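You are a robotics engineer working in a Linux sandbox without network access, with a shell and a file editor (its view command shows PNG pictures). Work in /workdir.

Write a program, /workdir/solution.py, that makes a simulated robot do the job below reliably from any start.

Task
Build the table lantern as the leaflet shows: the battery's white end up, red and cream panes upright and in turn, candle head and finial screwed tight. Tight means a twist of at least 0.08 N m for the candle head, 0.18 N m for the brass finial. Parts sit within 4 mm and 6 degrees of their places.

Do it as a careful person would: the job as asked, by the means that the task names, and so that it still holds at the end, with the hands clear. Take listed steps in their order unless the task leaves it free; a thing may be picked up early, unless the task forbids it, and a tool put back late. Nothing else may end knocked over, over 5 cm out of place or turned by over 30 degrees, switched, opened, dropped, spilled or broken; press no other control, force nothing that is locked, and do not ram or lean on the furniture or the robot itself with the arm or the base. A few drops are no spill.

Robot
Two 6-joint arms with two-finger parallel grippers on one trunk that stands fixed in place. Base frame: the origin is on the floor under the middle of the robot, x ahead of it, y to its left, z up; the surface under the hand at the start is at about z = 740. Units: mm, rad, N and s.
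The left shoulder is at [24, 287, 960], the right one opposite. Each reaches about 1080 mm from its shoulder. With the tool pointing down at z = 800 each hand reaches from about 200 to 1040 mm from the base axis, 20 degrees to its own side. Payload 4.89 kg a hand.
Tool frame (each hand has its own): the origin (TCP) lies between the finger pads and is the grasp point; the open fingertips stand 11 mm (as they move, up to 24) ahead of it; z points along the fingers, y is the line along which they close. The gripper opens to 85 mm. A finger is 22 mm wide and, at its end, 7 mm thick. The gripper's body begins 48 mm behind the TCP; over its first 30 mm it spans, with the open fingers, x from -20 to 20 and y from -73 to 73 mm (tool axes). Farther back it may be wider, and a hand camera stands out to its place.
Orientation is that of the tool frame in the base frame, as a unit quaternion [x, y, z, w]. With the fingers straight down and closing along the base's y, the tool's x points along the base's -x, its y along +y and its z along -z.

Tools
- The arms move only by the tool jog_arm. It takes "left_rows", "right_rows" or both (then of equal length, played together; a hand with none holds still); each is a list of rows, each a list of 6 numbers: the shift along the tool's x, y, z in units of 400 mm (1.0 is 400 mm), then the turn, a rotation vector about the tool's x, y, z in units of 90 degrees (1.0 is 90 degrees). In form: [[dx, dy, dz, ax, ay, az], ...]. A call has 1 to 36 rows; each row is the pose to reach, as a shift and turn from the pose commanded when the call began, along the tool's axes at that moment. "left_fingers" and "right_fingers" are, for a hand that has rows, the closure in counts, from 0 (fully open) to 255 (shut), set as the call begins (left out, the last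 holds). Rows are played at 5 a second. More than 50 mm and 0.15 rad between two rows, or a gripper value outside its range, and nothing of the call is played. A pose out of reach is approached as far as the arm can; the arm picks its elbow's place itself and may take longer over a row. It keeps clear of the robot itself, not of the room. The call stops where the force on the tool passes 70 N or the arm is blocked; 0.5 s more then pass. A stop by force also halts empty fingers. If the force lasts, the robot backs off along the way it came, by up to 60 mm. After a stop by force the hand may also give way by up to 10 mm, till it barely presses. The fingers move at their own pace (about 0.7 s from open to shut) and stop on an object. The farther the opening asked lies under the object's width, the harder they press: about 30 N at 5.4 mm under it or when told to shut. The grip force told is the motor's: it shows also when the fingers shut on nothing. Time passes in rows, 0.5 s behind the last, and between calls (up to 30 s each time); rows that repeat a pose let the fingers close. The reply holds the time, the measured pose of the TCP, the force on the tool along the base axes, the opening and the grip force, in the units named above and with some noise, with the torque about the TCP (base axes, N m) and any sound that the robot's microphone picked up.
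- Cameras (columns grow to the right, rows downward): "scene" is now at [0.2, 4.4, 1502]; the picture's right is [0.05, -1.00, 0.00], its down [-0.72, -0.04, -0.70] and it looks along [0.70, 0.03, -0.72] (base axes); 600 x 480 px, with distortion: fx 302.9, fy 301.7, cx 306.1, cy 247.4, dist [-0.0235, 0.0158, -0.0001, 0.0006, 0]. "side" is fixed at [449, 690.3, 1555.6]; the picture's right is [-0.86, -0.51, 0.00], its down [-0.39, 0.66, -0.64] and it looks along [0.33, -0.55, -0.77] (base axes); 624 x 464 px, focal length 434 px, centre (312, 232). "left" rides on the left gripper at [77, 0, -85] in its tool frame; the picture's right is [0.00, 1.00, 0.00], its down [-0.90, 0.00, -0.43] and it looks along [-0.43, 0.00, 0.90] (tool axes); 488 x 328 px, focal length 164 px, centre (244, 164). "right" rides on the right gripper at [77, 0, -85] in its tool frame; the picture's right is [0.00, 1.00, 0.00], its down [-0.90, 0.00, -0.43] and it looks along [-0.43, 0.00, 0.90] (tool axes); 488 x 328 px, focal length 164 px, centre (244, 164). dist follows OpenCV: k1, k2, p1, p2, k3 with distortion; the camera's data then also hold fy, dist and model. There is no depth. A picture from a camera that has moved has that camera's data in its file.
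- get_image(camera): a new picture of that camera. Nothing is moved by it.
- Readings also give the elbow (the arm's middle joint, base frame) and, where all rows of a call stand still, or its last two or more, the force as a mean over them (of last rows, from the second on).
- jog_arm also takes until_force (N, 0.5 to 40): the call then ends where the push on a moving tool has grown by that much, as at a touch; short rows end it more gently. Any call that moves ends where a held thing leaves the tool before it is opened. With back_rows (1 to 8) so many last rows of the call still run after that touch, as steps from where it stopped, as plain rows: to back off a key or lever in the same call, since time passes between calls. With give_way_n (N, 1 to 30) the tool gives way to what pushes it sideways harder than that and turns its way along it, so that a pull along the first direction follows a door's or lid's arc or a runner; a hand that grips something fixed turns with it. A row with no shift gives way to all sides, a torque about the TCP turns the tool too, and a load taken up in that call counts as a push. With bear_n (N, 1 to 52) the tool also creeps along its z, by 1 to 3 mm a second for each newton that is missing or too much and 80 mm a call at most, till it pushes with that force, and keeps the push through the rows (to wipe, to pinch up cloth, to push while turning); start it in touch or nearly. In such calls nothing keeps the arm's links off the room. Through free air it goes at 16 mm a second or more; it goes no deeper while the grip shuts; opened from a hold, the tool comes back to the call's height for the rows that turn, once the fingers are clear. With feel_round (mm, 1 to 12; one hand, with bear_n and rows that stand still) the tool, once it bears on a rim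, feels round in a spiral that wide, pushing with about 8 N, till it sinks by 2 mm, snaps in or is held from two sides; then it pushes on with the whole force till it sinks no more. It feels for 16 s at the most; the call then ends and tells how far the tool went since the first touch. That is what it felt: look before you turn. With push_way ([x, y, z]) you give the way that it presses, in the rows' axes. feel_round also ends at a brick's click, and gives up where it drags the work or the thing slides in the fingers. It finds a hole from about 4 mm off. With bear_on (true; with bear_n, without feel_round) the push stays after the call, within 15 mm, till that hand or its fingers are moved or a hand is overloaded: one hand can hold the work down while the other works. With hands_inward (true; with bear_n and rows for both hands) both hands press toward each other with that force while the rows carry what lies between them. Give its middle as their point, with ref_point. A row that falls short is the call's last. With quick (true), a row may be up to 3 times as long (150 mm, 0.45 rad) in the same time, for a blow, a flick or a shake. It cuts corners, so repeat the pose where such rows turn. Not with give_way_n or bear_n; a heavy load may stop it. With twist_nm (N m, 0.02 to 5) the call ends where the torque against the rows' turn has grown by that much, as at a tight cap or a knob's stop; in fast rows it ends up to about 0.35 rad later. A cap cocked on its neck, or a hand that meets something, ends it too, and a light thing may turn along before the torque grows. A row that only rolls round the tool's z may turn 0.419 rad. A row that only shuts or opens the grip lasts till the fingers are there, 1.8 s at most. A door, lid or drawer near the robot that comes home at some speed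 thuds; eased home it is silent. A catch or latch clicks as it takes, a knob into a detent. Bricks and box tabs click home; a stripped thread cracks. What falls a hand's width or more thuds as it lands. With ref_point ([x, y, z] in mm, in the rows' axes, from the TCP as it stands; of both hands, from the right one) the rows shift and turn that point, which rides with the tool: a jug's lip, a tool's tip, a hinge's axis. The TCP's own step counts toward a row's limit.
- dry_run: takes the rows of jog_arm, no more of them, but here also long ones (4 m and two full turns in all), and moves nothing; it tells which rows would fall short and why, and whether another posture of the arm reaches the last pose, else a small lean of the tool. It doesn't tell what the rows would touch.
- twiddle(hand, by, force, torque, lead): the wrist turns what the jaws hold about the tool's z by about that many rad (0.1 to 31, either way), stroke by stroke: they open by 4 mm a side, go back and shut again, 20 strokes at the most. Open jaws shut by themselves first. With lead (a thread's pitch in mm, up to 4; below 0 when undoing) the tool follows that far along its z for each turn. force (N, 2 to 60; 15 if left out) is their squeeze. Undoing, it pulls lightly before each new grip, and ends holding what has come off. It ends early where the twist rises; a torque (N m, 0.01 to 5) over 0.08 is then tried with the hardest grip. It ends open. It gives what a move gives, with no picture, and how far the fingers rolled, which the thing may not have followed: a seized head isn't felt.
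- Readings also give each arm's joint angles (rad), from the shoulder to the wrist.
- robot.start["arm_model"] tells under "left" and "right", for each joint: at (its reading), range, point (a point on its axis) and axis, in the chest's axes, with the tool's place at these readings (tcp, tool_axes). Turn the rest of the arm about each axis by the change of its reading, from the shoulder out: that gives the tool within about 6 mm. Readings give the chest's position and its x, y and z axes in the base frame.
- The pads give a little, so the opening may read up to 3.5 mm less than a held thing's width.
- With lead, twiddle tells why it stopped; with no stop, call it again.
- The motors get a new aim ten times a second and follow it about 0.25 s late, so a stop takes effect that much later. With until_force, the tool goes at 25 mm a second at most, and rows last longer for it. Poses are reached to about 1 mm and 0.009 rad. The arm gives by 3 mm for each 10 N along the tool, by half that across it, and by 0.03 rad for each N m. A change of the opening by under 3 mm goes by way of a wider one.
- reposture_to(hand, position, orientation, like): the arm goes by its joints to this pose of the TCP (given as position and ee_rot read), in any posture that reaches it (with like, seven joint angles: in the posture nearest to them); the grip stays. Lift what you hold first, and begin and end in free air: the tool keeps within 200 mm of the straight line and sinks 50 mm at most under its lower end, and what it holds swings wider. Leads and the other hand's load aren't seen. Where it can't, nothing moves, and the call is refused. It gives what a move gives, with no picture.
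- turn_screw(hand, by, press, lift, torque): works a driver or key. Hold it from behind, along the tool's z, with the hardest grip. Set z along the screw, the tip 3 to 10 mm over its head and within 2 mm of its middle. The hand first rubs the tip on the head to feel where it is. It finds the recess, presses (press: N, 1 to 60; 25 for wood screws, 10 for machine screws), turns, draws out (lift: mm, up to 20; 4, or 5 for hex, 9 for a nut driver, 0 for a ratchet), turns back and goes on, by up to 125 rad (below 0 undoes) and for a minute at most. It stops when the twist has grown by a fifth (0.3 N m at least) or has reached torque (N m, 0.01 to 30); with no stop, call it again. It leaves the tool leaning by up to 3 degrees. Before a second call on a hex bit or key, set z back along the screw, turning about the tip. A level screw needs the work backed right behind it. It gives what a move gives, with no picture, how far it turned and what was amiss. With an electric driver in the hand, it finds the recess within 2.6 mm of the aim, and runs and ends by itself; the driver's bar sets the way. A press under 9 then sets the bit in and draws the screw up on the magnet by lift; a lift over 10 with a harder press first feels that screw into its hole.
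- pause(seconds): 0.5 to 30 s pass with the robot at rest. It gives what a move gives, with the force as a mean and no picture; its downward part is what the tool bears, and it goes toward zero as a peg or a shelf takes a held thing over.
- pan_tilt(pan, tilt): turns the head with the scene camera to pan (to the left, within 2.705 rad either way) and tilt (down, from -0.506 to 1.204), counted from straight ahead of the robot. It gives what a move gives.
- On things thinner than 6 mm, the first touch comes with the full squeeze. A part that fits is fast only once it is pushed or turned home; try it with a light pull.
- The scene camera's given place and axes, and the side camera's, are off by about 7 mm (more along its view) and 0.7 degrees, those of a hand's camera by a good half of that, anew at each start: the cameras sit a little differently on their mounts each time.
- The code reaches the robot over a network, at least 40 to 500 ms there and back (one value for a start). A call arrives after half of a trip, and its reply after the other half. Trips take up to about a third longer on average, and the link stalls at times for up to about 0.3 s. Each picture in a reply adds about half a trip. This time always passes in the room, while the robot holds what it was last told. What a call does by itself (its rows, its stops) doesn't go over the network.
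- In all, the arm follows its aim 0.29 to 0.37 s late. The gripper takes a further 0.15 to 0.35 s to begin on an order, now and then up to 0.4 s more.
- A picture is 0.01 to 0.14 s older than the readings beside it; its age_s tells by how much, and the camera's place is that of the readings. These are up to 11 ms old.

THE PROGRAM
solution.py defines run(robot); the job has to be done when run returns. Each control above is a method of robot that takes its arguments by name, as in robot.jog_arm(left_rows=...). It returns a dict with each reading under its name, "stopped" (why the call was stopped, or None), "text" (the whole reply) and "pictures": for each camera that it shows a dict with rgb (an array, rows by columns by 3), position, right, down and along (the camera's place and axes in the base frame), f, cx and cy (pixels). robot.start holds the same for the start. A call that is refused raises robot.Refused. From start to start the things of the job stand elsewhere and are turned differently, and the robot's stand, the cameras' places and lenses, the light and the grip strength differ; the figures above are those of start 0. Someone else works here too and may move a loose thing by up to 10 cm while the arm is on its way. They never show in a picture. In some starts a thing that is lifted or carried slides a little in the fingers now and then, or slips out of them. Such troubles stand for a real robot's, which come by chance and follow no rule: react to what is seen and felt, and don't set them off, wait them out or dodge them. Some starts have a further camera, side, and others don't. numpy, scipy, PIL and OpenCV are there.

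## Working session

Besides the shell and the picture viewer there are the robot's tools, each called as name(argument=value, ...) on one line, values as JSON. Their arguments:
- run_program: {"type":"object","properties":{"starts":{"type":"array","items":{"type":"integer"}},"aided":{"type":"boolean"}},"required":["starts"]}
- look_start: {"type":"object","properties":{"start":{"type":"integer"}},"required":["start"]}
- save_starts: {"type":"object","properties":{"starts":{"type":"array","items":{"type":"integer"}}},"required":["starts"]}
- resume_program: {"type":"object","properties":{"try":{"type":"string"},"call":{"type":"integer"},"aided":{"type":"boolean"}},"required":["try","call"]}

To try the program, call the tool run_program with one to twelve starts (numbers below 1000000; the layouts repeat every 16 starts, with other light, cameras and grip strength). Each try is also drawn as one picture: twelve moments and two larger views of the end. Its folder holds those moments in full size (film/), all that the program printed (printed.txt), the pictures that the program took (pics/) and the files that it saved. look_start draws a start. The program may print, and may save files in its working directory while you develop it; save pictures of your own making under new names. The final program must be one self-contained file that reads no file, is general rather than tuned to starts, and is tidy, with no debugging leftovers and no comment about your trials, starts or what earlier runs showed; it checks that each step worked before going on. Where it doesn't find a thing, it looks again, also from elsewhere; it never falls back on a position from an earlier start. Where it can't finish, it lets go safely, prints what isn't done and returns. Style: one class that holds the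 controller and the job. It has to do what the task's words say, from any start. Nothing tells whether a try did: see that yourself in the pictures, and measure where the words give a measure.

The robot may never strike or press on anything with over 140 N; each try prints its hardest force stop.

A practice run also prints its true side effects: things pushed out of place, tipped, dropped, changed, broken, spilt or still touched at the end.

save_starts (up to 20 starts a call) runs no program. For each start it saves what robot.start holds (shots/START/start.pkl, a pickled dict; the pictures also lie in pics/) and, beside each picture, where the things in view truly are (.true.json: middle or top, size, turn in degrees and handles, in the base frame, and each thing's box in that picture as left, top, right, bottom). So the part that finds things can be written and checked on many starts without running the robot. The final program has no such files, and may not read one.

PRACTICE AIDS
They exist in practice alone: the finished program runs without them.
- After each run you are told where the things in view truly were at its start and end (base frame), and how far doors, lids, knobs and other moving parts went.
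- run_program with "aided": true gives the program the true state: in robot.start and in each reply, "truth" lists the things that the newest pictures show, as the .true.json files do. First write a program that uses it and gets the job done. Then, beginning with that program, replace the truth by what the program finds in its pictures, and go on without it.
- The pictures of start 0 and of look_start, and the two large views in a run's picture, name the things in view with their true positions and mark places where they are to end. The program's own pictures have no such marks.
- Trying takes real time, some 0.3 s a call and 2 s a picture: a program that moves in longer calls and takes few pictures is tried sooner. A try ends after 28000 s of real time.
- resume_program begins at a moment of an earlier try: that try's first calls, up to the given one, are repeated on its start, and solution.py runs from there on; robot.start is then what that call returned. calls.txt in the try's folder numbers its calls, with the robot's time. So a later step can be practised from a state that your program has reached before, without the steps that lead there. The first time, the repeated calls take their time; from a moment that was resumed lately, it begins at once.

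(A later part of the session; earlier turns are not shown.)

```bash
cd /workdir; sed -n 541,1070p src/c_controller.py
```

```text
                                    tilt + lean) for lean in (0, 15, 30) for more in (0, 40, 80))
            pose = next((pose for pose in poses if pose is not None), None)
            if pose is not None:
                view, before = self.look_from(hand, pose), base.pose[:3, 3]
                self.track(base, view, 4)
                views = views + [view] if np.linalg.norm(base.pose[:3, 3] - before) < 20 else [view]
        return views

    def calibrate_camera(self, hand):
        """Corrects a hand camera's mounting errors. Tells whether it had views from all round."""
        base, lens = self.parts["base"], self.lenses[hand]
        for _ in range(3):
            views, error, solids = self.view_base(hand), lens.error, self.obstacles(base)
            if len(views) < 3:
                return False
            pose = calibrate(MODELS["base"], base.pose, views, solids)
            fits = [fit_pose(MODELS["base"], pose, [view], freedom(0.3, 0.3), solids, search=False)
                    for view in views]
            self.note("calibrated", hand, len(views), lens.error * (1, 1, 1, 1e3, 1e3, 1e3, 100), np.array([fit.support for fit in fits]))  # dev
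            if min(fit.support for fit in fits) > 0.6:
                self.set_pose(base, pose)
                return len(views) > 8
            lens.error = error
            self.relocate(base)
        return False

    def sort_panes(self):
        """The panes in the order in which they are set in: the three red ones, then the cream ones."""
        rack = self.parts["pane rack"]
        self.relocate(rack)
        hand = self.nearer_hand(rack.pose[:3, 3])
        views = [self.look_from(hand, shift(*carry(rack.pose, (0, side, 0))[:2], SAFE_HEIGHT) @ downward())
                 for side in (0, -70, 70)]
        self.track(rack, views[0])

        def redness(pane):
            face, values = carry(pane.pose, sheet((-22, -8, 8, 22), range(35, 120, 10))), []
            for view in views:
                eye, pixels = camera_of(view)[:3, 3], project(view, face)
                covered = np.any([hidden(face, eye, planes, 2) for planes in self.obstacles(pane)], axis=0)
                slant = np.abs(unit(face - eye) @ pane.pose[:3, 1])
                shown = in_picture(view, pixels) & ~covered & ~behind_gripper(view, face, 3) & (slant > 0.15)
                values += list(sample(colour_maps(view)["red"], pixels[None])[0, shown])
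            self.note("  redness", len(values), np.mean(values or [0.3]))  # dev
            return np.mean(values or [0.3])

        panes = self.members(rack)
        red = np.argsort(np.argsort([-redness(pane) for pane in panes])) < 3
        return [panes[k] for k in np.argsort(~red, kind="stable")]

    # ------------------------------------------------------------ picking up

    def comfort(self, hand, pose, opening, solids, rise):
        """What a pose costs in reach, wrist roll and room, with a rise above it; inf if barred."""
        stance, raised = posture(hand, pose), posture(hand, shift(z=rise) @ pose)
        spare = min(stance.spare, raised.spare)
        if spare < 0 or abs(stance.roll) > 168 or lean_of(pose) < 100:
            return np.inf
        room = self.room(hand, pose, opening, solids)
        return np.inf if room < 1.5 else (max(0, 25 - spare) + 3 * max(0, 15 - room)
                                          + abs(stance.roll) / 30)

    def plan_grasp(self, part, starts, goals, rise):
        """The best grasp that takes the part from one of the starts to one of the goals, or None."""
        solids, known, best = self.obstacles(part), {}, Record(cost=np.inf)

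        def cheapest(hand, grasp, poses, rise):
            options = [(np.inf, None)]
            for pose in poses:
                key = hand, grasp.opening, ((pose @ grasp.tool).round(2) + 0.0).tobytes()
                if key not in known:
                    known[key] = self.comfort(hand, pose @ grasp.tool, grasp.opening, solids, rise)
                options.append((known[key], pose))
                if known[key] < 3 and len(poses) > 30:
                    break
            return min(options, key=lambda option: option[0])

        grasps = standing_grasps(part.kind) if standing(starts[0]) else toppled_grasps(part.kind, starts[0])
        for grasp, hand in itertools.product(sorted(grasps, key=lambda one: one.cost), HANDS):
            if grasp.cost < best.cost:
                cost, start = cheapest(hand, grasp, starts, GRIPS[part.kind].lift + 5)
                cost += grasp.cost
                if cost < best.cost:
                    cost += cheapest(hand, grasp, goals, rise)[0]
                if cost < best.cost:
                    best = Record(**{**vars(grasp), "cost": cost}, hand=hand, start=start)
        self.note("plan", part.kind, len(starts), len(goals), best.cost < np.inf and (best.hand, P(best.tool), P(best.start @ best.tool), round(best.cost)))  # dev
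        return best if best.cost < np.inf else None

    def headroom(self, part, grasp):
        """How far above the grasp the fingers are clear of the part."""
        return carry(part.pose, MODELS[part.kind].skin)[:, 2].max() + 26 - carry(part.pose, grasp.pinch)[2]

    def sight(self, part, view, spread):
        """Checks that the view shows the part where the hand is going, and measures it."""
        before = part.pose[:3, 3]
        if not self.track(part.frame or part, view, spread):
            raise RuntimeError(f"the {part.kind} is not where it was")
        if part.missing:
            part.frame, part.missing = None, False
            raise RuntimeError(f"the {part.kind} is not in its rack")
        if np.linalg.norm(part.pose[:3, 3] - before) > 15:
            raise RuntimeError(f"the {part.kind} has moved")

    def approach(self, part, grasp):
        """Brings the open jaws over a part, measuring it on the way."""
        hand, above, solids = grasp.hand, self.headroom(part, grasp), self.obstacles()

        def over(height):
            return self.reachable(hand, shift(z=height) @ part.pose @ grasp.tool)

        near = max(above + np.arange(0, 200, 15),
                   key=lambda height: min(self.room(hand, over(height), 85, solids), 8))
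        high = max(near + 20, SAFE_HEIGHT - over(0)[2, 3])
        self.sight(part, self.look_from(hand, over(high)), 4)
        self.glide(hand, over(near))
        self.sight(part, self.look(hand), 2)

    def pinch(self, part, grasp):
        """Lowers the jaws round a part and shuts them."""
        hand, pose = grasp.hand, part.pose @ grasp.tool
        self.set_jaws(hand, grasp.opening)
        self.settle(hand, self.reachable(hand, shift(z=self.headroom(part, grasp)) @ pose), tolerance=1.0)
        if self.feel(hand, pose, 6, 4) and self.tool(hand)[2, 3] > pose[2, 3] + 3:
            raise RuntimeError(f"the fingers met something at the {part.kind}")
        self.settle(hand, pose)
        self.set_jaws(hand, 0)
        self.note("  gripped", self.opening(hand), self.readings[hand + "_gripper_force"], self.readings[hand + "_wrist_force"])  # dev
        if not -min(grasp.slack + 1, grasp.width / 2) < self.opening(hand) - grasp.width < grasp.slack:
            raise RuntimeError(f"the {part.kind} was missed")

    def pick(self, part, grasp):
        """Takes a part up. If it slides far in the fingers, it is set back."""
        hand, lift = grasp.hand, GRIPS[part.kind].lift
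        self.approach(part, grasp)
        part.origin = Record(frame=part.frame, pose=part.pose)
        self.pinch(part, grasp)
        pose = inverse(self.tool(hand)) @ part.pose
        pose = shift(y=-carry(pose, grasp.pinch)[1]) @ pose
        self.held = Record(part=part, hand=hand, grasp=grasp, pose=pose, first=pose, width=self.opening(hand))
        part.frame = None
        self.rise(hand, lift, step=8)
        self.measure_held(self.look(hand))
        if self.slid() > self.headroom(part, grasp) / 4:
            self.lower(hand, lift + 3, 4)
            self.release()
            part.frame = part.origin.frame
            self.set_pose(part, part.origin.pose)
            raise RuntimeError(f"the {part.kind} slid in the fingers and was set back")

    def take(self, part, goals, rise):
        """Takes a part up in a grip with which it can come down on a goal from the rise above it."""
        for _ in range(4):
            ready = standing(part.pose) or part.kind == "pane"
            final = goals if standing(part.pose) else [shift(z=EDGE_GRIP_GAP) @ goal for goal in goals]
            grasp = ready and self.plan_grasp(part, [part.pose], final, rise)
            if grasp:
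                return self.pick(part, grasp)
            self.rearrange(part, final, rise)
        raise RuntimeError(f"no hand can take the {part.kind} to its place")

    def rearrange(self, part, final, rise):
        """Stands a part on a free spot or, failing that, lays it so that it can be stood up."""
        shape, grasp = MODELS[part.kind], None
        goals = self.free_places(part, self.nearer_hand(part.pose[:3, 3]))
        if part.kind != "pane":
            final, rise = goals, 20
            grasp = self.plan_grasp(part, [part.pose], goals, rise)
        if not grasp:
            flat, solids = lying(shape, part.pose), self.obstacles(part)
            flat = shift(*-middle_of(shape, flat)[:2], -TABLE) @ flat
            starts = [goal @ flat for goal in goals]
            starts = [pose for pose in starts if clearance(carry(pose, shape.skin), 0, solids) > 12
                      and on_grid(self.table, carry(pose, shape.skin)).min() > 10]
            after = starts and self.plan_grasp(part, starts, final, rise)
            goals = [after.start] if after else []
            grasp = self.plan_grasp(part, [part.pose], goals, 20)
        if not grasp:
            raise RuntimeError(f"no hand can take the {part.kind} as it lies")
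        self.pick(part, grasp)
        self.put_down(goals)
        self.search(part)

    def backdrop(self, tool):
        """The share of the held part's lower edges that the camera sees against the bare table."""
        shape = MODELS[self.held.part.kind]
        points = carry(tool @ self.held.pose, shape.skin[shape.skin[:, 2] < 20][::3])
        eye = carry(tool, CAMERA_MOUNT[:3, 3])
        behind = eye + (points - eye) * (eye[2] - TABLE - 1) / np.maximum(eye[2] - points[:, 2:], 1)
        covered = [hidden(behind, eye, planes, 6) for planes in self.obstacles()]
        return np.mean((on_grid(self.table, behind) > 0) & ~np.any(covered, axis=0))

    def measure_held(self, view):
        """Measures the upright part in the fingers: it may have slid down in them, or swung."""
        held, solids = self.held, self.obstacles()
        shape, pose = MODELS[held.part.kind], view.tool @ held.pose
        if not standing(pose):
            return
        slides = np.arange(-2.25, 36, 0.75)
        scores = [height_support(shape, shift(z=-slide) @ pose, view, solids) + 0.12 * (abs(slide) < 2)
                  for slide in slides]
        slide = slides[np.argmax(scores)] * (max(scores) > 0.5)
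        pinch, yaw = held.grasp.pinch, 0.4 * bool(shape.period)
        still = freedom(0.25, 0.25, 0.5, 0.12, 0.08, yaw, axes=view.tool)
        swung = freedom(1.5, 0.3, 1.5, 0.3, 3, yaw, axes=view.tool)
        clear = held.grasp.width > 5 and (shape.radius > 50 or self.backdrop(view.tool) > 0.8)
        fits = [fit_pose(shape, shift(z=-slide) @ pose, [view], spread, solids, pinch, spread is swung)
                for spread in ((still, swung) if clear else (still,))]
        fit = fits[int(np.argmax([fit.support - 0.08 * k for k, fit in enumerate(fits)]))]
        change = inverse(view.tool) @ fit.pose  # dev
        self.note("  in hand", slide, round(max(scores), 2), np.array([one.support for one in fits]), "pinch", carry(change, pinch) - carry(held.first, pinch), "foot", change[:3, 3] - held.first[:3, 3], np.degrees(rotvec_of(change @ inverse(held.first))))  # dev
        if fit.support > 0.4:
            held.pose = inverse(view.tool) @ fit.pose
            self.set_pose(held.part, fit.pose)

    def slid(self):
        """How far the held part has slid in the fingers."""
        held = self.held
        return (carry(held.pose, held.grasp.pinch) - carry(held.first, held.grasp.pinch))[2]

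    # ------------------------------------------------------------ setting down

    def like_poses(self, kind, pose):
        return [pose @ turn("z", yaw) for yaw in np.arange(0, 360, MODELS[kind].period or 15)]

    def best_goal(self, goals, rise):
        """Of the goals, the one that suits the hand as it holds the part."""
        held, solids = self.held, self.obstacles()
        self.held = None
        costs = [min(self.comfort(held.hand, pose @ inverse(held.pose), held.grasp.opening, solids, rise), 500)
                 - min(posture(held.hand, pose @ inverse(held.pose)).spare, 0)
                 + abs(wrap(yaw_of(pose @ inverse(held.pose)) - yaw_of(self.aim[held.hand]))) / 60 for pose in goals]
        self.held = held
        return goals[int(np.argmin(costs))]

    def release(self):
        """Opens the jaws and lifts them clear of the part."""
        held, self.held = self.held, None
        self.set_jaws(held.hand, held.grasp.opening)
        self.rise(held.hand, self.headroom(held.part, held.grasp) + 6)

    def touch_down(self, goals):
        """Lowers the held part until it rests on the table at one of the goals, and gives that."""
        held, goal = self.held, self.best_goal(goals, 20)
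        self.travel(held.hand, shift(z=30) @ goal @ inverse(held.pose))
        self.measure_held(self.look(held.hand))
        tool = goal @ inverse(held.pose)
        touched = self.feel(held.hand, shift(z=5) @ tool, 4, 3) or self.lower(held.hand, 40, 3, step=1.2)
        self.note("  put down", touched, P(held.part.pose), self.readings[held.hand + "_wrist_force"])  # dev
        self.set_pose(held.part, resting(MODELS[held.part.kind], held.part.pose))
        return goal

    def put_down(self, goals):
        part = self.held.part
        self.touch_down(goals)
        rest = part.pose
        self.release()
        self.set_pose(part, rest)

    def put_aside(self):
        self.put_down(self.free_places(self.held.part, self.held.hand))

    def regrip(self):
        """Rests the held pane on the table between loosened jaws, which undoes a slide or a swing."""
        held, hand = self.held, self.held.hand
        self.touch_down(self.free_places(held.part, hand))
        rest, self.held = held.part.pose, None
        self.set_jaws(hand, held.width + 5)
        self.feel(hand, upright(*rest[:3, 3], yaw_of(rest)) @ held.grasp.tool, 6, 3)
        self.set_jaws(hand, 0)
        held.pose = held.first = inverse(held.grasp.tool)
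        self.held = held
        self.rise(hand, 15, step=8)
        view = self.look(hand)
        fit = fit_pose(MODELS["pane"], held.part.pose, [view], freedom(4, 0.2, axes=held.part.pose))
        self.note("  regripped", fit, (inverse(held.part.pose) @ fit.pose)[:3, 3])  # dev
        held.pose = inverse(view.tool) @ fit.pose

    def step_aside(self):
        """Takes the held part beside the base, to where the camera sees both of them well."""
        hand, solids = self.held.hand, self.obstacles()
        places = [self.reachable(hand, shift(*offset) @ self.aim[hand])
                  for radius in (130, 180) for offset in ring(12, radius, 20)]
        places = [pose for pose in places if self.room(hand, pose, self.opening(hand), solids) > 15]

        def merit(pose):
            beside = carry(inverse(pose), self.parts["base"].pose[:3, 3])
            return self.backdrop(pose) + abs(beside[1]) / 600

        if places:
            self.travel(hand, max(places, key=merit))
            self.take_stock(hand)

    def take_stock(self, hand, spread=2.0):
        """Measures the base and the held part. Tells whether the base is in sight and at its place."""
        view, base = self.look(hand), self.parts["base"]
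        before = base.pose[:3, 3]
        shown = self.track(base, view, spread)
        self.measure_held(view)
        return shown and np.linalg.norm(base.pose[:3, 3] - before) < 10

    def set_in(self, seat):
        """Lowers the held part on its seat, trying round about if it meets a rim; gives the seat."""
        base, held = self.parts["base"], self.held
        hand, kind, rule = held.hand, held.part.kind, SEATS[held.part.kind]
        rise, gap = rule.entry - seat[2, 3], EDGE_GRIP_GAP * (held.grasp.width != GRIPS[kind].width)
        goals = self.like_poses(kind, base.pose @ seat @ shift(z=gap))
        seat = inverse(base.pose) @ self.best_goal(goals, rise + 12 - gap) @ shift(z=-gap)

        def tool_over(x, y, height):
            return base.pose @ seat @ shift(x, y, height) @ inverse(held.pose)

        def height_left():
            return held.part.pose[2, 3] - TABLE - seat[2, 3]

        for attempt, (x, y) in enumerate(PROBES):
            force = rule.force * (1 + attempt / 12)
            if (x, y) == (0, 0):
                if attempt:
                    self.regrip() if held.grasp.width < 5 else self.step_aside()
                for _ in range(3):
                    self.travel(hand, tool_over(0, 0, rise + 32))
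                    if self.take_stock(hand):
                        break
            touched = self.feel(hand, tool_over(x, y, rise + 2), 4, 4)
            if not touched:
                self.settle(hand, tool_over(x, y, rise + 2), held.pose[:3, 3])
                first = (inverse(base.pose @ seat) @ held.part.pose)[:3, 3]  # dev
                touched = rise > 20 and self.lower(hand, 9, force, step=1.3)
            if not touched:
                touched = self.lower(hand, height_left() - (gap or -8), force, step=2.5 if rise < 30 else 4)
            self.take_stock(hand, 1)
            self.note("DOWN", kind, attempt, touched, locals().get("first"), (inverse(base.pose @ seat) @ held.part.pose)[:3, 3])  # dev
            if height_left() < rule.short and (touched or kind == "pane"):
                return seat
            self.rise(hand, max(rise - height_left(), 0) + 8, step=8)
        raise RuntimeError(f"the {kind} does not go into its place")

    def screw(self):
        """Turns the held part until it is tight, and lets it go."""
        held, slid, self.held = self.held, self.slid(), None
        rule, tight = SEATS[held.part.kind], False
        if slid > 2:
            self.set_jaws(held.hand, held.grasp.width + 10)
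            self.lower(held.hand, slid, 4)
        for _ in range(5):
            if not tight:
                reply = self.call("twiddle", hand=held.hand, by=25, force=15, torque=rule.twist, lead=rule.lead)
                self.aim[held.hand], tight = self.tool(held.hand), "torque asked for" in reply["text"]
                self.note("  twiddle", self.aim[held.hand][:3, 3] - self.parts["base"].pose[:3, 3])  # dev
        self.set_jaws(held.hand, held.grasp.opening)
        self.rise(held.hand, self.headroom(held.part, held.grasp) + 6)
        if not tight:
            raise RuntimeError(f"the {held.part.kind} does not get tight")

    def seat_of(self, part, seat):
        """The like pose of the seat that the part is in, or None if it isn't there."""
        shape, base = MODELS[part.kind], self.parts["base"]
        poses = self.like_poses(part.kind, seat) if shape.period else [seat]
        points = shape.skin if shape.period else sheet([0], (0, shape.height))
        return next((pose for pose in poses if np.abs(carry(base.pose @ pose, points)
                                                      - carry(part.pose, points)).max() < 3.5), None)

    def install(self, part, seat):
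        """Takes a part to its seat on the base, and checks that it sits there."""
        base, rule = self.parts["base"], SEATS[part.kind]
        if self.held or rule.twist or self.seat_of(part, seat) is None:
            if not self.held:
                self.take(part, self.like_poses(part.kind, base.pose @ seat), rule.entry - seat[2, 3] + 12)
            hand, seat = self.held.hand, self.set_in(seat)
            self.screw() if rule.twist else self.release()
            part.pose, view = base.pose @ seat, self.look(hand)
            part.frame = base
            self.track(base, view, 5 if rule.twist else 2)
            part.frame = None
            fit = fit_pose(MODELS[part.kind], part.pose, [view], freedom(0.7, 0.7, 1, 0.3, 0.3, 1),
                           self.obstacles(part))
            self.note("SEATED", part.kind, fit, fit.pose[:3, 3] - part.pose[:3, 3])  # dev
            if fit.support < (0.5 if rule.twist else 0.68):
                raise RuntimeError(f"the {part.kind} is not seen in its place")
        part.frame, part.pose = base, base.pose @ self.seat_of(part, seat)

    def square_up(self):
        """Measures the roof against the base, and turns it back if tightening has twisted the posts."""
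        base, roof = self.parts["base"], self.parts["roof"]
        seat = inverse(base.pose) @ roof.pose
        for attempt in range(3):
            views = self.circle(base.pose[:3, 3], TABLE + 290, 110)
            lower, upper = (fit_pose(MODELS[part.kind], part.pose, views, freedom(2, 2, yaw=2.5),
                                     [planes for other in self.parts.values() if other is not part
                                      for planes in carried_planes(MODELS[other.kind], other.pose)])
                            for part in (base, roof))
            self.set_pose(base, lower.pose)
            error = inverse(base.pose @ seat) @ upper.pose
            self.note("SQUARE", lower, upper, P(error))  # dev
            turned, shifted = abs(yaw_of(error)), np.hypot(*error[:2, 3])
            if max(turned, shifted) < 2.5 or attempt == 2 and turned < 6 and shifted < 4:
                return
            twisted = Record(kind="roof", pose=upper.pose)
            grasp = self.plan_grasp(roof, [upper.pose], [roof.pose], 5)
            self.travel(grasp.hand, shift(z=70) @ upper.pose @ grasp.tool)
            self.pinch(twisted, grasp)
            self.feel(grasp.hand, roof.pose @ grasp.tool, 12, 1)
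            self.set_jaws(grasp.hand, grasp.opening)
            self.rise(grasp.hand, 70)
        raise RuntimeError("the roof does not sit square above the base")

    # ------------------------------------------------------------ the site

    def move(self, part, place):
        """Stands a part at another place on the table."""
        goals = self.like_poses(part.kind, place)
        if not self.held:
            self.take(part, goals, 20)
        hand = self.held.hand
        self.put_down(goals)
        self.sight(part, self.look(hand), 3)

    def make_site(self):
        """Clears a place that both arms reach well, and stands the base there."""
        base = self.parts["base"]
        needs = {"battery": 125, "candle head": 132, "chimney": 140, "finial": 158, "roof": 210}
        loose = [self.parts[kind] for kind in needs]
        left, right = (away(SHOULDERS[hand]) for hand in HANDS)
        cost = (1.5 * np.maximum(left - 750, 0) + 0.8 * np.maximum(right - 775, 0)
                + 0.02 * away(base.pose[:3, 3]) + 22 * (away(base.pose[:3, 3]) > 4))
        for part in loose:
            cost += (away(part.pose[:3, 3]) < needs[part.kind]) * (70 if part.kind == "roof" else 25)
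        cost += 5 * np.maximum(108 - self.free_table(base, *loose), 0)
        cost += 5 * np.maximum(200 - away(self.parts["crown"].pose[:3, 3]), 0)
        site = GRID.reshape(-1, 3)[cost.argmin()]
        self.note("site", site, cost.min(), on_grid(left, site), on_grid(right, site))  # dev
        for part in loose:
            if np.linalg.norm(part.pose[:2, 3] - site[:2]) < needs[part.kind]:
                room = self.free_table(part) - MODELS[part.kind].radius
                cost = (away(part.pose[:3, 3]) + 8 * np.maximum(45 - room, 0) + 50 * np.maximum(10 - room, 0)
                        + 20 * np.maximum(needs[part.kind] + 20 - away(site), 0)
                        + 5 * np.maximum(np.minimum(left, right) - 800, 0))
                place = upright(*GRID.reshape(-1, 3)[cost.argmin()], yaw_of(part.pose))
                self.note("park", part.kind, place[:3, 3], cost.min())  # dev
                self.persist(self.move, part, place)
        if np.linalg.norm(base.pose[:2, 3] - site[:2]) > 4:
            toward = site - SHOULDERS["right"]
            self.persist(self.move, base, upright(*site, np.degrees(np.arctan2(toward[1], toward[0]))))

    # ------------------------------------------------------------ mishaps

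    def persist(self, step, part, place):
        """Does a step with a part. After a mishap it takes stock and begins the step anew."""
        for attempt in range(ATTEMPTS):
            try:
                if attempt:
                    self.recover(part, [self.parts["base"].pose @ place] if step == self.install else [])
                return step(part, place)
            except RuntimeError as mishap:
                print(f"{mishap}; looking again")
                self.mark(f"mishap {self.calls}")  # dev
        raise RuntimeError(f"the {part.kind} could not be handled")

    def withdraw(self):
        """Opens the empty jaws that are down at the work, and lifts them clear."""
        for hand in HANDS:
            if not self.loaded(hand) and self.opening(hand) < 80:
                self.set_jaws(hand, self.opening(hand) + 14)
            if self.aim[hand][2, 3] < SAFE_HEIGHT + 100:
                height = max(SAFE_HEIGHT - self.aim[hand][2, 3], 40)
                self.glide(hand, self.reachable(hand, shift(z=height) @ self.aim[hand]), step=15)

    def recover(self, part, seats):
        """Finds out where a part is after a mishap. One that is still held is put down first."""
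        if self.held and standing(part.pose) and part.kind != "pane":
            self.put_aside()
        self.withdraw()
        if part.frame:
            self.relocate(part.frame)
        elif not self.held:
            self.search(part, seats)

    # ------------------------------------------------------------ the whole job

    def prepare(self):
        for hand in HANDS:
            self.rise(hand, max(1120 - self.aim[hand][2, 3], 0), step=40)
        self.survey()
        for kind in ("base", "leaflet", "post rack", "pane rack", "crown", "roof", "block"):
            self.add(kind)
        rough = [hand for hand in HANDS if not self.calibrate_camera(hand)]
        for kind in ("chimney", "candle head", "finial", "battery"):
            self.add(kind)
        self.mark("found")  # dev
        self.make_site()
        for hand in rough:
            self.calibrate_camera(hand)

    def build(self):
        """Sets the parts in, in the leaflet's order."""
        for kind, height in (("battery", 32.5), ("candle head", 54.3), ("chimney", 26)):
            self.persist(self.install, self.parts[kind], shift(z=height))
        for number, seat in enumerate(POST_SEATS):
            self.persist(self.install, self.parts[f"post {number}"], seat)
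        for pane, seat in zip(self.sort_panes(), PANE_SEATS[::2] + PANE_SEATS[1::2]):
            self.persist(self.install, pane, seat)
        for kind, height in (("crown", 142), ("roof", 160), ("finial", 206)):
            self.persist(self.install, self.parts[kind], shift(z=height))
        self.square_up()

    def finish(self):
        """Puts down whatever is still held, and takes both hands clear."""
        try:
            if self.held:
                self.put_aside()
            self.withdraw()
            for hand in HANDS:
                self.park(hand)
        except (RuntimeError, self.robot.Refused) as trouble:
            print(f"The hands could not be parked: {trouble}.")

    def work(self):
        try:
            self.prepare()
            self.build()
            print("The lantern is built.")
        except (RuntimeError, LookupError, self.robot.Refused) as trouble:
            self.note("TROUBLE", traceback.format_exc())  # dev
            fitted = [part.kind for part in self.parts.values() if part.frame and part.frame.kind == "base"]
            missing = [f"{count - fitted.count(kind)} x {kind}" for kind, count in CONTENTS.items()
                       if fitted.count(kind) < count]
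            print(f"Not finished: {trouble}. Not set in: {', '.join(missing) or 'nothing'}.")
        self.finish()
```

```bash
cd /workdir; cat src/dev.py src/run.py full.py s7.py lg.py ev.py; ls runs
```

```text
import pickle, base64, zlib, traceback, time
np.set_printoptions(suppress=True, linewidth=200, precision=2)


LOG = open('log.txt', 'w', buffering=1)
_print = print


def print(*words, file=None):
    _print(*words, file=LOG)
    if file is None:
        _print(*words)


def P(p):
    return f"({p[0,3]:.1f},{p[1,3]:.1f},{p[2,3]:.1f} y{yaw_of(p):.1f} l{lean_of(p):.1f})"


class Dev(LanternBuilder):
    def __init__(self, robot):
        self.panes = None; self.prepared = False; self.calls = 0; self.shots = []; self.marks = {}
        LanternBuilder.__init__(self, robot)

    def note(self, *words):
        print(f"[{self.calls}]", *[(f"{P(w.pose)} s{w.support:.2f} n{w.seen:.0f}" if isinstance(w, Record) else w) for w in words], file=LOG)

    def call(self, control, **arguments):
        self.calls += 1
        reply = LanternBuilder.call(self, control, **arguments)
        extra = [l for l in reply['text'].split('\n') if l.strip() and not l.startswith(('left_', 'right_', 'time_s', 'chest', 'head pan', 'left joints', 'right joints', 'truth'))]
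        if reply.get('stopped') or control != 'jog_arm' or any('sound' in l.lower() or 'heard' in l.lower() for l in extra):
            self.note('    <', control, ' | '.join(extra).replace('the force on the tool changed by as much as was asked; the commanded pose now lies on the row\'s line, as far along as the tool got', 'touch')[:400])
        return reply

    def look(self, hand):
        self.calls += 1
        reply = self.robot.get_image(camera=hand)
        view = make_view(reply["pictures"][hand], self.lenses[hand], self.opening(hand))
        if self.held and self.held.hand == hand:
            self.set_pose(self.held.part, view.tool @ self.held.pose)
        self.shots.append(dict(truth=reply.get('truth'), call=self.calls, hand=hand, told=view.told, f=view.f, centre=view.centre, opening=self.opening(hand),
                               error=self.lenses[hand].error.copy(), white=self.lenses[hand].white,
                               held=self.held and (self.name(self.held.part), self.held.hand, self.held.pose.copy()),
                               parts={n: (p.kind, p.pose.copy(), p.frame and self.name(p.frame)) for n, p in self.parts.items()}))
        return view

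    def persist(self, step, part, place):
        if step == self.install and part.frame is self.parts["base"]:
            return
        LanternBuilder.persist(self, step, part, place)
        if step == self.install:
            self.mark(self.name(part))

    def sort_panes(self):
        self.panes = self.panes or LanternBuilder.sort_panes(self)
        return self.panes

    def prepare(self):
        if not self.prepared:
            LanternBuilder.prepare(self)
            self.prepared = True
            self.mark("cal")

    def name(self, part):
        return next(n for n, p in self.parts.items() if p is part)

    def mark(self, tag):
        state = {k: v for k, v in vars(self).items() if k not in ('robot', 'readings', 'shots', 'marks', 'overview')}
        self.marks[tag] = (self.calls, base64.b64encode(zlib.compress(pickle.dumps(state))).decode())
        self.note('MARK', tag, 't', self.readings['time_s'])

    def restore(self, blob):
        vars(self).update(pickle.loads(zlib.decompress(base64.b64decode(blob))))
        self.overview = []
        self.aim = {hand: self.tool(hand) for hand in HANDS}

    def dump(self):
        pickle.dump(dict(shots=self.shots, marks=self.marks), open('log.pkl', 'wb'))


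def run(robot):
    b = Dev(robot)
    if STATE:
        b.restore(STATE)
    try:
        script(b)
        print('DONE', b.calls, 'cpu', round(time.process_time()))
    except Exception:
        print(traceback.format_exc(), file=LOG); print('FAILED', b.calls, traceback.format_exc().strip().split('\n')[-1])
    b.dump()


def run(robot):
    LanternBuilder(robot).work()
def script(b):
    b.work()
class Dropper(Dev):
    doomed = False

    def set_in(self, seat):
        name = self.name(self.held.part)
        self.doomed = name in self.victims
        self.victims.discard(name)
        return Dev.set_in(self, seat)

    def glide(self, hand, *goals, step=40):
        if not (self.doomed and self.loaded(hand) and len(goals) >= 3):
            return Dev.glide(self, hand, *goals, step=step)
        self.doomed = False
        poses = [self.aim[hand]]
        for goal in goals:
            poses += straight_way(hand, poses[-1], goal, step)
        cut = int(self.rng.integers(1, len(poses) - 2))
        self.play(hand, poses[1:cut])
        held, self.held = self.held, None
        self.note("DROP", self.name(held.part), cut, len(poses), P(held.part.pose))
        self.play(hand, (poses[cut:] + poses[-1:] * 6)[:7], **{hand + "_fingers": int(255 * (1 - (held.width + 7) / 85.5))})
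        self.set_pose(held.part, self.tool(hand) @ held.pose)
        raise RuntimeError(f"the {held.part.kind} was dropped on purpose")

    def persist(self, step, part, place):
        try:
            Dev.persist(self, step, part, place)
        except (RuntimeError, LookupError) as trouble:
            if step != self.install or part.kind in ("crown", "roof", "finial"):
                raise
            print("GAVE UP", self.name(part), trouble)
            if self.held:
                self.put_aside()


def run(robot):
    b = Dropper(robot)
    b.rng = np.random.default_rng(int(abs(robot.start["left_position"][0] * 10 + robot.start["right_position"][1] * 100)))
    b.victims = VICTIMS(b.rng)
    if STATE:
        b.restore(STATE)
    try:
        b.work()
        print('DONE', b.calls, 'cpu', round(time.process_time()))
    except Exception:
        print(traceback.format_exc(), file=LOG); print('FAILED', b.calls, traceback.format_exc().strip().split('\n')[-1])
    b.dump()


def VICTIMS(rng):
    return {f"post {rng.integers(2, 6)}", f"pane {rng.integers(3)}", f"pane {rng.integers(3, 6)}",
            ("crown", "roof")[rng.integers(2)], ("finial", "candle head")[rng.integers(2)]}
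import sys,glob,re
# lg.py run : condensed log
for r in sorted(glob.glob(f'/workdir/runs/{sys.argv[1]}*')):
    print('==',r); L=open(r+'/log.txt').read().split('\n'); out=[]
    for l in L:
        m=re.search(r'in hand (\S+) (\S+) \[(.*?)\]',l)
        if m and (abs(float(m[1]))>1.6 or float(m[2])<0.6): out.append(l[:150])
        m=re.search(r'track .* s(\S+) n(\d+) \[\s*(\S+)\s+(\S+)\s*\]',l)
        if m and int(m[2])>0 and (float(m[1])<0.6 or abs(float(m[3]))>6 or abs(float(m[4]))>6): out.append(l)
        m=re.search(r'DOWN .*? (\d+) (True|False)',l)
        if m and m[1]!='0': out.append(l)
        m=re.search(r"SEATED .* s(\S+) n",l)
        if m and float(m[1])<0.8: out.append(l)
        if re.search(r'again|FOUND|SQUARE|Not fin|FAILED|DONE|left the tool|sound|calibrated|park |site |NOTE|blocked|70 N|not done',l): out.append(l[:220])
    print('\n'.join(out))
import sys,glob,pickle
for r in sorted(glob.glob(f'/workdir/runs/{sys.argv[1]}*')):
    S=pickle.load(open(r+'/log.pkl','rb'))['shots']; t=S[-1]['truth']
    if len(sys.argv)>2: print(t); break
    print(r[-12:],[(x['name'].replace('lantern ',''),x.get('tilt')) for x in t if x.get('tilt',0)>1.5], len(t))
002_start1
003_start0
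004_start0
005_start0
006_start0
007_start16
007_start17
007_start18
007_start19
007_start20
007_start21
007_start22
007_start23
008_start0
009_start0
010_start0
011_start0
012_start0
013_start0
014_start0
015_start0
016_start0
017_start0
018_start0
019_start0
020_start0
021_start17
021_start18
022_start19
022_start20
022_start21
022_start22
022_start23
022_start24
022_start25
022_start26
023_start22
024_start20
024_start21
025_start27
025_start28
025_start29
025_start30
025_start31
025_start32
025_start33
025_start34
025_start35
025_start36
025_start37
025_start38
026_start39
026_start40
026_start41
026_start42
026_start43
026_start44
026_start45
026_start46
026_start47
026_start48
026_start49
026_start50
```

```bash
cd /workdir; for r in runs/02[1-6]*; do grep -H -n "slipped out" $r/log.txt | cut -c1-100; done; grep -B4 -A2 "slipped out" runs/025*/log.txt | cut -c1-260
```

```text
runs/021_start17/log.txt:449:the crown slipped out of the fingers; trying again
runs/021_start17/log.txt:468:    raise RuntimeError(f"the {kind} slipped out of the fingers")
runs/021_start17/log.txt:469:RuntimeError: the crown slipped out of the fingers
runs/022_start20/log.txt:101:the battery slipped out of the fingers; trying again
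runs/022_start20/log.txt:120:    raise RuntimeError(f"the {kind} slipped out of the fingers")
runs/022_start20/log.txt:121:RuntimeError: the battery slipped out of the fingers
runs/022_start21/log.txt:152:the chimney slipped out of the fingers; trying again
runs/022_start21/log.txt:171:    raise RuntimeError(f"the {kind} slipped out of the fingers")
runs/022_start21/log.txt:172:RuntimeError: the chimney slipped out of the fingers
runs/022_start24/log.txt:167:the post slipped out of the fingers; trying again
runs/022_start24/log.txt:186:    raise RuntimeError(f"the {kind} slipped out of the fingers")
runs/022_start24/log.txt:187:RuntimeError: the post slipped out of the fingers
runs/022_start25/log.txt:248:the post slipped out of the fingers; trying again
runs/022_start25/log.txt:267:    raise RuntimeError(f"the {kind} slipped out of the fingers")
runs/022_start25/log.txt:268:RuntimeError: the post slipped out of the fingers
runs/022_start26/log.txt:418:the crown slipped out of the fingers; trying again
runs/022_start26/log.txt:437:    raise RuntimeError(f"the {kind} slipped out of the fingers")
runs/022_start26/log.txt:438:RuntimeError: the crown slipped out of the fingers
runs/024_start20/log.txt:72:the base slipped out of the fingers; looking again
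runs/024_start20/log.txt:179:the post slipped out of the fingers; looking again
runs/025_start28/log.txt:103:the battery slipped out of the fingers; looking again
runs/025_start36/log.txt:121:the chimney slipped out of the fingers; looking again
runs/025_start37/log.txt:246:the post slipped out of the fingers; looking again
runs/025_start37/log.txt:277:the post slipped out of the fingers; looking again
runs/025_start37/log.txt:470:the pane slipped out of the fingers; looking again
runs/025_start38/log.txt:95:the battery slipped out of the fingers; looking again
runs/025_start38/log.txt:152:the battery slipped out of the fingers; looking again
runs/026_start45/log.txt:731:the pane slipped out of the fingers; looking again
runs/026_start47/log.txt:605:the finial slipped out of the fingers; looking again
runs/025_start28/log.txt-[134]   track battery (831.6,378.1,740.0 y-0.0 l0.0) s0.95 n50 [ 0.37 -0.01]
runs/025_start28/log.txt-[139]   gripped 14.1 31.3 [0.3, -0.2, 0.4]
runs/025_start28/log.txt-[141]   in hand -1.5 1.02 [0.96 0.99] pinch [-0.07  0.01 -1.66] foot [-0.07  0.01 -1.66] [-0.   -0.01 -0.  ]
runs/025_start28/log.txt-[142]     < jog_arm heard: thud | stopped in row 17 (left hand): the held thing left the tool; the commanded pose is now the measured one
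runs/025_start28/log.txt:the battery slipped out of the fingers; looking again
runs/025_start28/log.txt-[142] MARK mishap 142 t 426.1
runs/025_start28/log.txt-[151]   candidate battery 1.0 (731.8,246.5,740.0 y-0.0 l0.0) s0.44 n116
--
runs/025_start36/log.txt-[185]   track chimney (590.8,203.5,740.0 y-0.0 l0.0) s0.62 n61 [-0.19  0.08]
runs/025_start36/log.txt-[189]   gripped 52.4 29.9 [0.2, 0.7, -0.8]
runs/025_start36/log.txt-[191]   in hand -1.5 0.6 [0.83 0.83] pinch [ 0.11 -0.16 -1.63] foot [ 0.1  -0.15 -1.63] [-0.01 -0.    0.  ]
runs/025_start36/log.txt-[192]     < jog_arm stopped in row 10 (right hand): the held thing left the tool; the commanded pose is now the measured one
runs/025_start36/log.txt:the chimney slipped out of the fingers; looking again
runs/025_start36/log.txt-[192] MARK mishap 192 t 558.8
runs/025_start36/log.txt-[205]   candidate chimney 0.25 (863.7,320.5,740.0 y-0.0 l0.0) s0.20 n75
--
runs/025_start37/log.txt-[278]   in rack (901.3,616.1,746.0 y-176.0 l0.1) s0.82 n17 [-0.44  0.17  0.  ]
runs/025_start37/log.txt-[285]   gripped 18.9 29.2 [0.0, 0.0, 0.9]
runs/025_start37/log.txt-[287]   in hand -0.75 0.94 [0.85] pinch [-0.05 -0.11 -0.56] foot [-0.09 -0.05 -0.56] [-0.03 -0.02  0.08]
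runs/025_start37/log.txt-[289]     < jog_arm heard: thud | stopped in row 11 (left hand): the held thing left the tool; the commanded pose is now the measured one
runs/025_start37/log.txt:the post slipped out of the fingers; looking again
runs/025_start37/log.txt-[289] MARK mishap 289 t 772.0
runs/025_start37/log.txt-[297]   loose post (614.0,235.8,749.9 y-173.7 l90.0) s0.91 n134 0.51 False 1.17
--
runs/025_start37/log.txt-[336]   track post (680.4,365.0,740.0 y20.5 l0.0) s0.90 n73 [-0.02 -0.01]
runs/025_start37/log.txt-[341]   gripped 18.9 28.8 [-0.6, -0.6, 0.3]
runs/025_start37/log.txt-[343]   in hand 0.0 0.92 [0.88 0.89] pinch [-0.06 -0.04  0.13] foot [-0.1   0.23  0.13] [-0.13 -0.02  0.12]
runs/025_start37/log.txt-[344]     < jog_arm heard: thud | stopped in row 19 (left hand): the held thing left the tool; the commanded pose is now the measured one
runs/025_start37/log.txt:the post slipped out of the fingers; looking again
runs/025_start37/log.txt-[344] MARK mishap 344 t 972.3
runs/025_start37/log.txt-[352]   loose post (678.6,305.5,749.9 y-155.0 l90.0) s0.88 n138 0.72 False 1.3
--
runs/025_start37/log.txt-[586]   in rack (861.6,-90.5,746.0 y3.2 l2.4) s0.98 n95 [-0.05  0.11 -0.  ]
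runs/025_start37/log.txt-[586]   in rack (862.9,-125.3,746.0 y3.7 l4.2) s0.90 n94 [ 0.15  0.11 -0.01]
runs/025_start37/log.txt-[591]   gripped 4.1 25.0 [0.7, -0.2, -0.1]
runs/025_start37/log.txt-[592]     < jog_arm stopped in row 7 (right hand): the held thing left the tool; the commanded pose is now the measured one
runs/025_start37/log.txt:the pane slipped out of the fingers; looking again
runs/025_start37/log.txt-[592] MARK mishap 592 t 1563.0
runs/025_start37/log.txt-[605]   loose pane (1055.2,-36.7,859.5 y5.1 l180.0) s0.71 n72 -0.13 False 0.59
--
runs/025_start38/log.txt-[135]   track battery (864.6,644.7,740.0 y-0.0 l0.0) s0.87 n54 [ 0.13 -0.32]
runs/025_start38/log.txt-[138]   gripped 13.7 27.8 [0.4, -0.5, 0.4]
runs/025_start38/log.txt-[140]   in hand 0.75 0.94 [0.96 0.95] pinch [0.06 0.   0.71] foot [0.06 0.   0.71] [-0.   -0.01 -0.  ]
runs/025_start38/log.txt-[142]     < jog_arm heard: thud | stopped in row 11 (left hand): the held thing left the tool; the commanded pose is now the measured one
runs/025_start38/log.txt:the battery slipped out of the fingers; looking again
runs/025_start38/log.txt-[142] MARK mishap 142 t 397.2
runs/025_start38/log.txt-[151]   candidate battery 1.0 (752.7,251.8,740.0 y-0.0 l0.0) s0.39 n91
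--
runs/025_start38/log.txt-[191]   track battery (734.2,335.4,746.9 y146.2 l90.0) s0.93 n49 [-0.44 -0.02]
runs/025_start38/log.txt-[193]   track battery (734.6,335.1,746.9 y146.5 l90.0) s0.88 n52 [ 0.39 -0.32]
runs/025_start38/log.txt-[198]   gripped 13.9 27.8 [1.0, -0.6, -0.1]
runs/025_start38/log.txt-[201]     < jog_arm stopped in row 8 (left hand): the held thing left the tool; the commanded pose is now the measured one
runs/025_start38/log.txt:the battery slipped out of the fingers; looking again
runs/025_start38/log.txt-[201] MARK mishap 201 t 581.6
runs/025_start38/log.txt-[210]   candidate battery 0.98 (656.3,375.8,740.0 y-0.0 l0.0) s0.42 n108
```

```bash
cd /workdir; grep -h "track base" runs/025*/log.txt runs/026*/log.txt | awk '{for(i=1;i<=NF;i++){if($i ~ /^s[0-9]/) s=substr($i,2); if($i ~ /^n[0-9]/) n=substr($i,2)} if (s<0.6) print}' | cut -c1-120 | head -70; cat t27.py
```

```text
[597]   track base (694.0,36.8,740.0 y25.6 l0.0) s0.00 n0 [0. 0.]
[599]   track base (694.0,36.8,740.0 y25.6 l0.0) s0.00 n0 [0. 0.]
[601]   track base (694.0,36.8,740.0 y25.6 l0.0) s0.00 n0 [0. 0.]
[605]   track base (694.0,36.8,740.0 y25.6 l0.0) s0.00 n0 [0. 0.]
[629]   track base (693.1,36.6,740.0 y25.8 l0.0) s0.00 n0 [0. 0.]
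[631]   track base (693.1,36.6,740.0 y25.8 l0.0) s0.00 n0 [0. 0.]
[633]   track base (693.1,36.6,740.0 y25.8 l0.0) s0.00 n0 [0. 0.]
[637]   track base (693.1,36.6,740.0 y25.8 l0.0) s0.00 n0 [0. 0.]
[22]   track base (775.8,235.7,740.0 y3.2 l0.0) s0.48 n163 [ 3.48 -0.54]
[24]   track base (778.7,227.2,740.0 y3.9 l0.0) s0.58 n160 [ 2.85 -8.49]
[27]   track base (777.1,226.0,740.0 y1.4 l0.0) s0.40 n153 [-1.61 -1.23]
[30]   track base (780.0,230.6,740.0 y3.4 l0.0) s0.56 n170 [1.28 3.33]
[32]   track base (775.1,231.2,740.0 y3.4 l0.0) s0.54 n162 [-4.84  0.67]
[34]   track base (772.1,232.0,740.0 y3.4 l0.0) s0.46 n163 [-3.01  0.75]
[634]   track base (622.7,23.7,740.0 y-24.4 l0.0) s0.00 n0 [0. 0.]
[636]   track base (622.7,23.7,740.0 y-24.4 l0.0) s0.00 n0 [0. 0.]
[638]   track base (622.7,23.7,740.0 y-24.4 l0.0) s0.00 n0 [0. 0.]
[642]   track base (622.7,23.7,740.0 y-24.4 l0.0) s0.00 n0 [0. 0.]
[663]   track base (622.6,24.4,740.0 y-24.2 l0.0) s0.00 n0 [0. 0.]
[665]   track base (622.6,24.4,740.0 y-24.2 l0.0) s0.00 n0 [0. 0.]
[667]   track base (622.6,24.4,740.0 y-24.2 l0.0) s0.00 n0 [0. 0.]
[672]   track base (622.6,24.4,740.0 y-24.2 l0.0) s0.00 n0 [0. 0.]
[542]   track base (740.5,80.7,740.0 y-25.9 l0.0) s0.00 n0 [0. 0.]
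[544]   track base (740.5,80.7,740.0 y-25.9 l0.0) s0.00 n0 [0. 0.]
[546]   track base (740.5,80.7,740.0 y-25.9 l0.0) s0.00 n0 [0. 0.]
[550]   track base (740.5,80.7,740.0 y-25.9 l0.0) s0.00 n0 [0. 0.]
[566]   track base (740.0,81.5,740.0 y-26.1 l0.0) s0.00 n0 [0. 0.]
[568]   track base (740.0,81.5,740.0 y-26.1 l0.0) s0.00 n0 [0. 0.]
[570]   track base (740.0,81.5,740.0 y-26.1 l0.0) s0.00 n0 [0. 0.]
[576]   track base (740.0,81.5,740.0 y-26.1 l0.0) s0.00 n0 [0. 0.]
[46]   track base (840.9,108.1,740.0 y-3.5 l0.0) s0.50 n176 [-1.95  1.74]
[539]   track base (699.4,29.9,740.0 y-33.1 l0.0) s0.00 n0 [0. 0.]
[541]   track base (699.4,29.9,740.0 y-33.1 l0.0) s0.00 n0 [0. 0.]
[543]   track base (699.4,29.9,740.0 y-33.1 l0.0) s0.00 n0 [0. 0.]
[547]   track base (699.4,29.9,740.0 y-33.1 l0.0) s0.00 n0 [0. 0.]
[568]   track base (699.3,29.9,740.0 y-33.1 l0.0) s0.00 n0 [0. 0.]
[570]   track base (699.3,29.9,740.0 y-33.1 l0.0) s0.00 n0 [0. 0.]
[572]   track base (699.3,29.9,740.0 y-33.1 l0.0) s0.00 n0 [0. 0.]
[577]   track base (699.3,29.9,740.0 y-33.1 l0.0) s0.00 n0 [0. 0.]
[40]   track base (768.7,178.6,740.0 y2.1 l0.0) s0.48 n147 [-1.94 -4.51]
[42]   track base (773.2,184.6,740.0 y2.5 l0.0) s0.38 n170 [4.45 6.02]
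[45]   track base (768.9,174.7,740.0 y2.3 l0.0) s0.30 n176 [ 0.14 -3.92]
[47]   track base (768.9,176.8,740.0 y2.5 l0.0) s0.51 n120 [ 0.18 -1.79]
[518]   track base (650.0,104.6,740.0 y-28.2 l0.0) s0.00 n0 [0. 0.]
[520]   track base (650.0,104.6,740.0 y-28.2 l0.0) s0.00 n0 [0. 0.]
[522]   track base (650.0,104.6,740.0 y-28.2 l0.0) s0.00 n0 [0. 0.]
[525]   track base (650.0,104.6,740.0 y-28.2 l0.0) s0.00 n0 [0. 0.]
[544]   track base (649.5,104.4,740.0 y-27.8 l0.0) s0.00 n0 [0. 0.]
[546]   track base (649.5,104.4,740.0 y-27.8 l0.0) s0.00 n0 [0. 0.]
[548]   track base (649.5,104.4,740.0 y-27.8 l0.0) s0.00 n0 [0. 0.]
[553]   track base (649.5,104.4,740.0 y-27.8 l0.0) s0.00 n0 [0. 0.]
[517]   track base (662.9,-17.6,740.0 y-29.0 l0.0) s0.00 n0 [0. 0.]
[519]   track base (662.9,-17.6,740.0 y-29.0 l0.0) s0.00 n0 [0. 0.]
[521]   track base (662.9,-17.6,740.0 y-29.0 l0.0) s0.00 n0 [0. 0.]
[525]   track base (662.9,-17.6,740.0 y-29.0 l0.0) s0.00 n0 [0. 0.]
[545]   track base (663.3,-17.3,740.0 y-29.1 l0.0) s0.00 n0 [0. 0.]
[547]   track base (663.3,-17.3,740.0 y-29.1 l0.0) s0.00 n0 [0. 0.]
[549]   track base (663.3,-17.3,740.0 y-29.1 l0.0) s0.00 n0 [0. 0.]
[553]   track base (663.3,-17.3,740.0 y-29.1 l0.0) s0.00 n0 [0. 0.]
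[29]   track base (658.5,48.6,740.0 y-15.3 l0.0) s0.57 n173 [-0.87 -3.63]
[496]   track base (669.2,47.4,740.0 y-32.0 l0.0) s0.00 n0 [0. 0.]
[498]   track base (669.2,47.4,740.0 y-32.0 l0.0) s0.00 n0 [0. 0.]
[500]   track base (669.2,47.4,740.0 y-32.0 l0.0) s0.00 n0 [0. 0.]
[503]   track base (669.2,47.4,740.0 y-32.0 l0.0) s0.00 n0 [0. 0.]
[523]   track base (669.5,47.2,740.0 y-32.0 l0.0) s0.00 n0 [0. 0.]
[525]   track base (669.5,47.2,740.0 y-32.0 l0.0) s0.00 n0 [0. 0.]
[527]   track base (669.5,47.2,740.0 y-32.0 l0.0) s0.00 n0 [0. 0.]
[533]   track base (669.5,47.2,740.0 y-32.0 l0.0) s0.00 n0 [0. 0.]
[44]   track base (837.9,141.0,740.0 y-32.0 l0.0) s0.58 n169 [ 1.07 -4.42]
[531]   track base (698.8,57.4,740.0 y-26.4 l0.0) s0.00 n0 [0. 0.]
import sys,glob,re,pickle
for r in sorted(glob.glob(f'/workdir/runs/{sys.argv[1]}*')):
    print('==',r[-12:]); L=open(r+'/log.txt').read().split('\n'); on=False; prev=None
    for l in L:
        if 'DROP '+sys.argv[2] in l: on=True
        if on and re.search(r'DROP|FOUND|GAVE|looking again|DOWN|SEATED|put down|Not fin|regripped',l):
            if l!=prev: print(l[:150])
            prev=l
        if on and ('GAVE' in l or 'MARK' in l and 'mishap' not in l): on=False
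```

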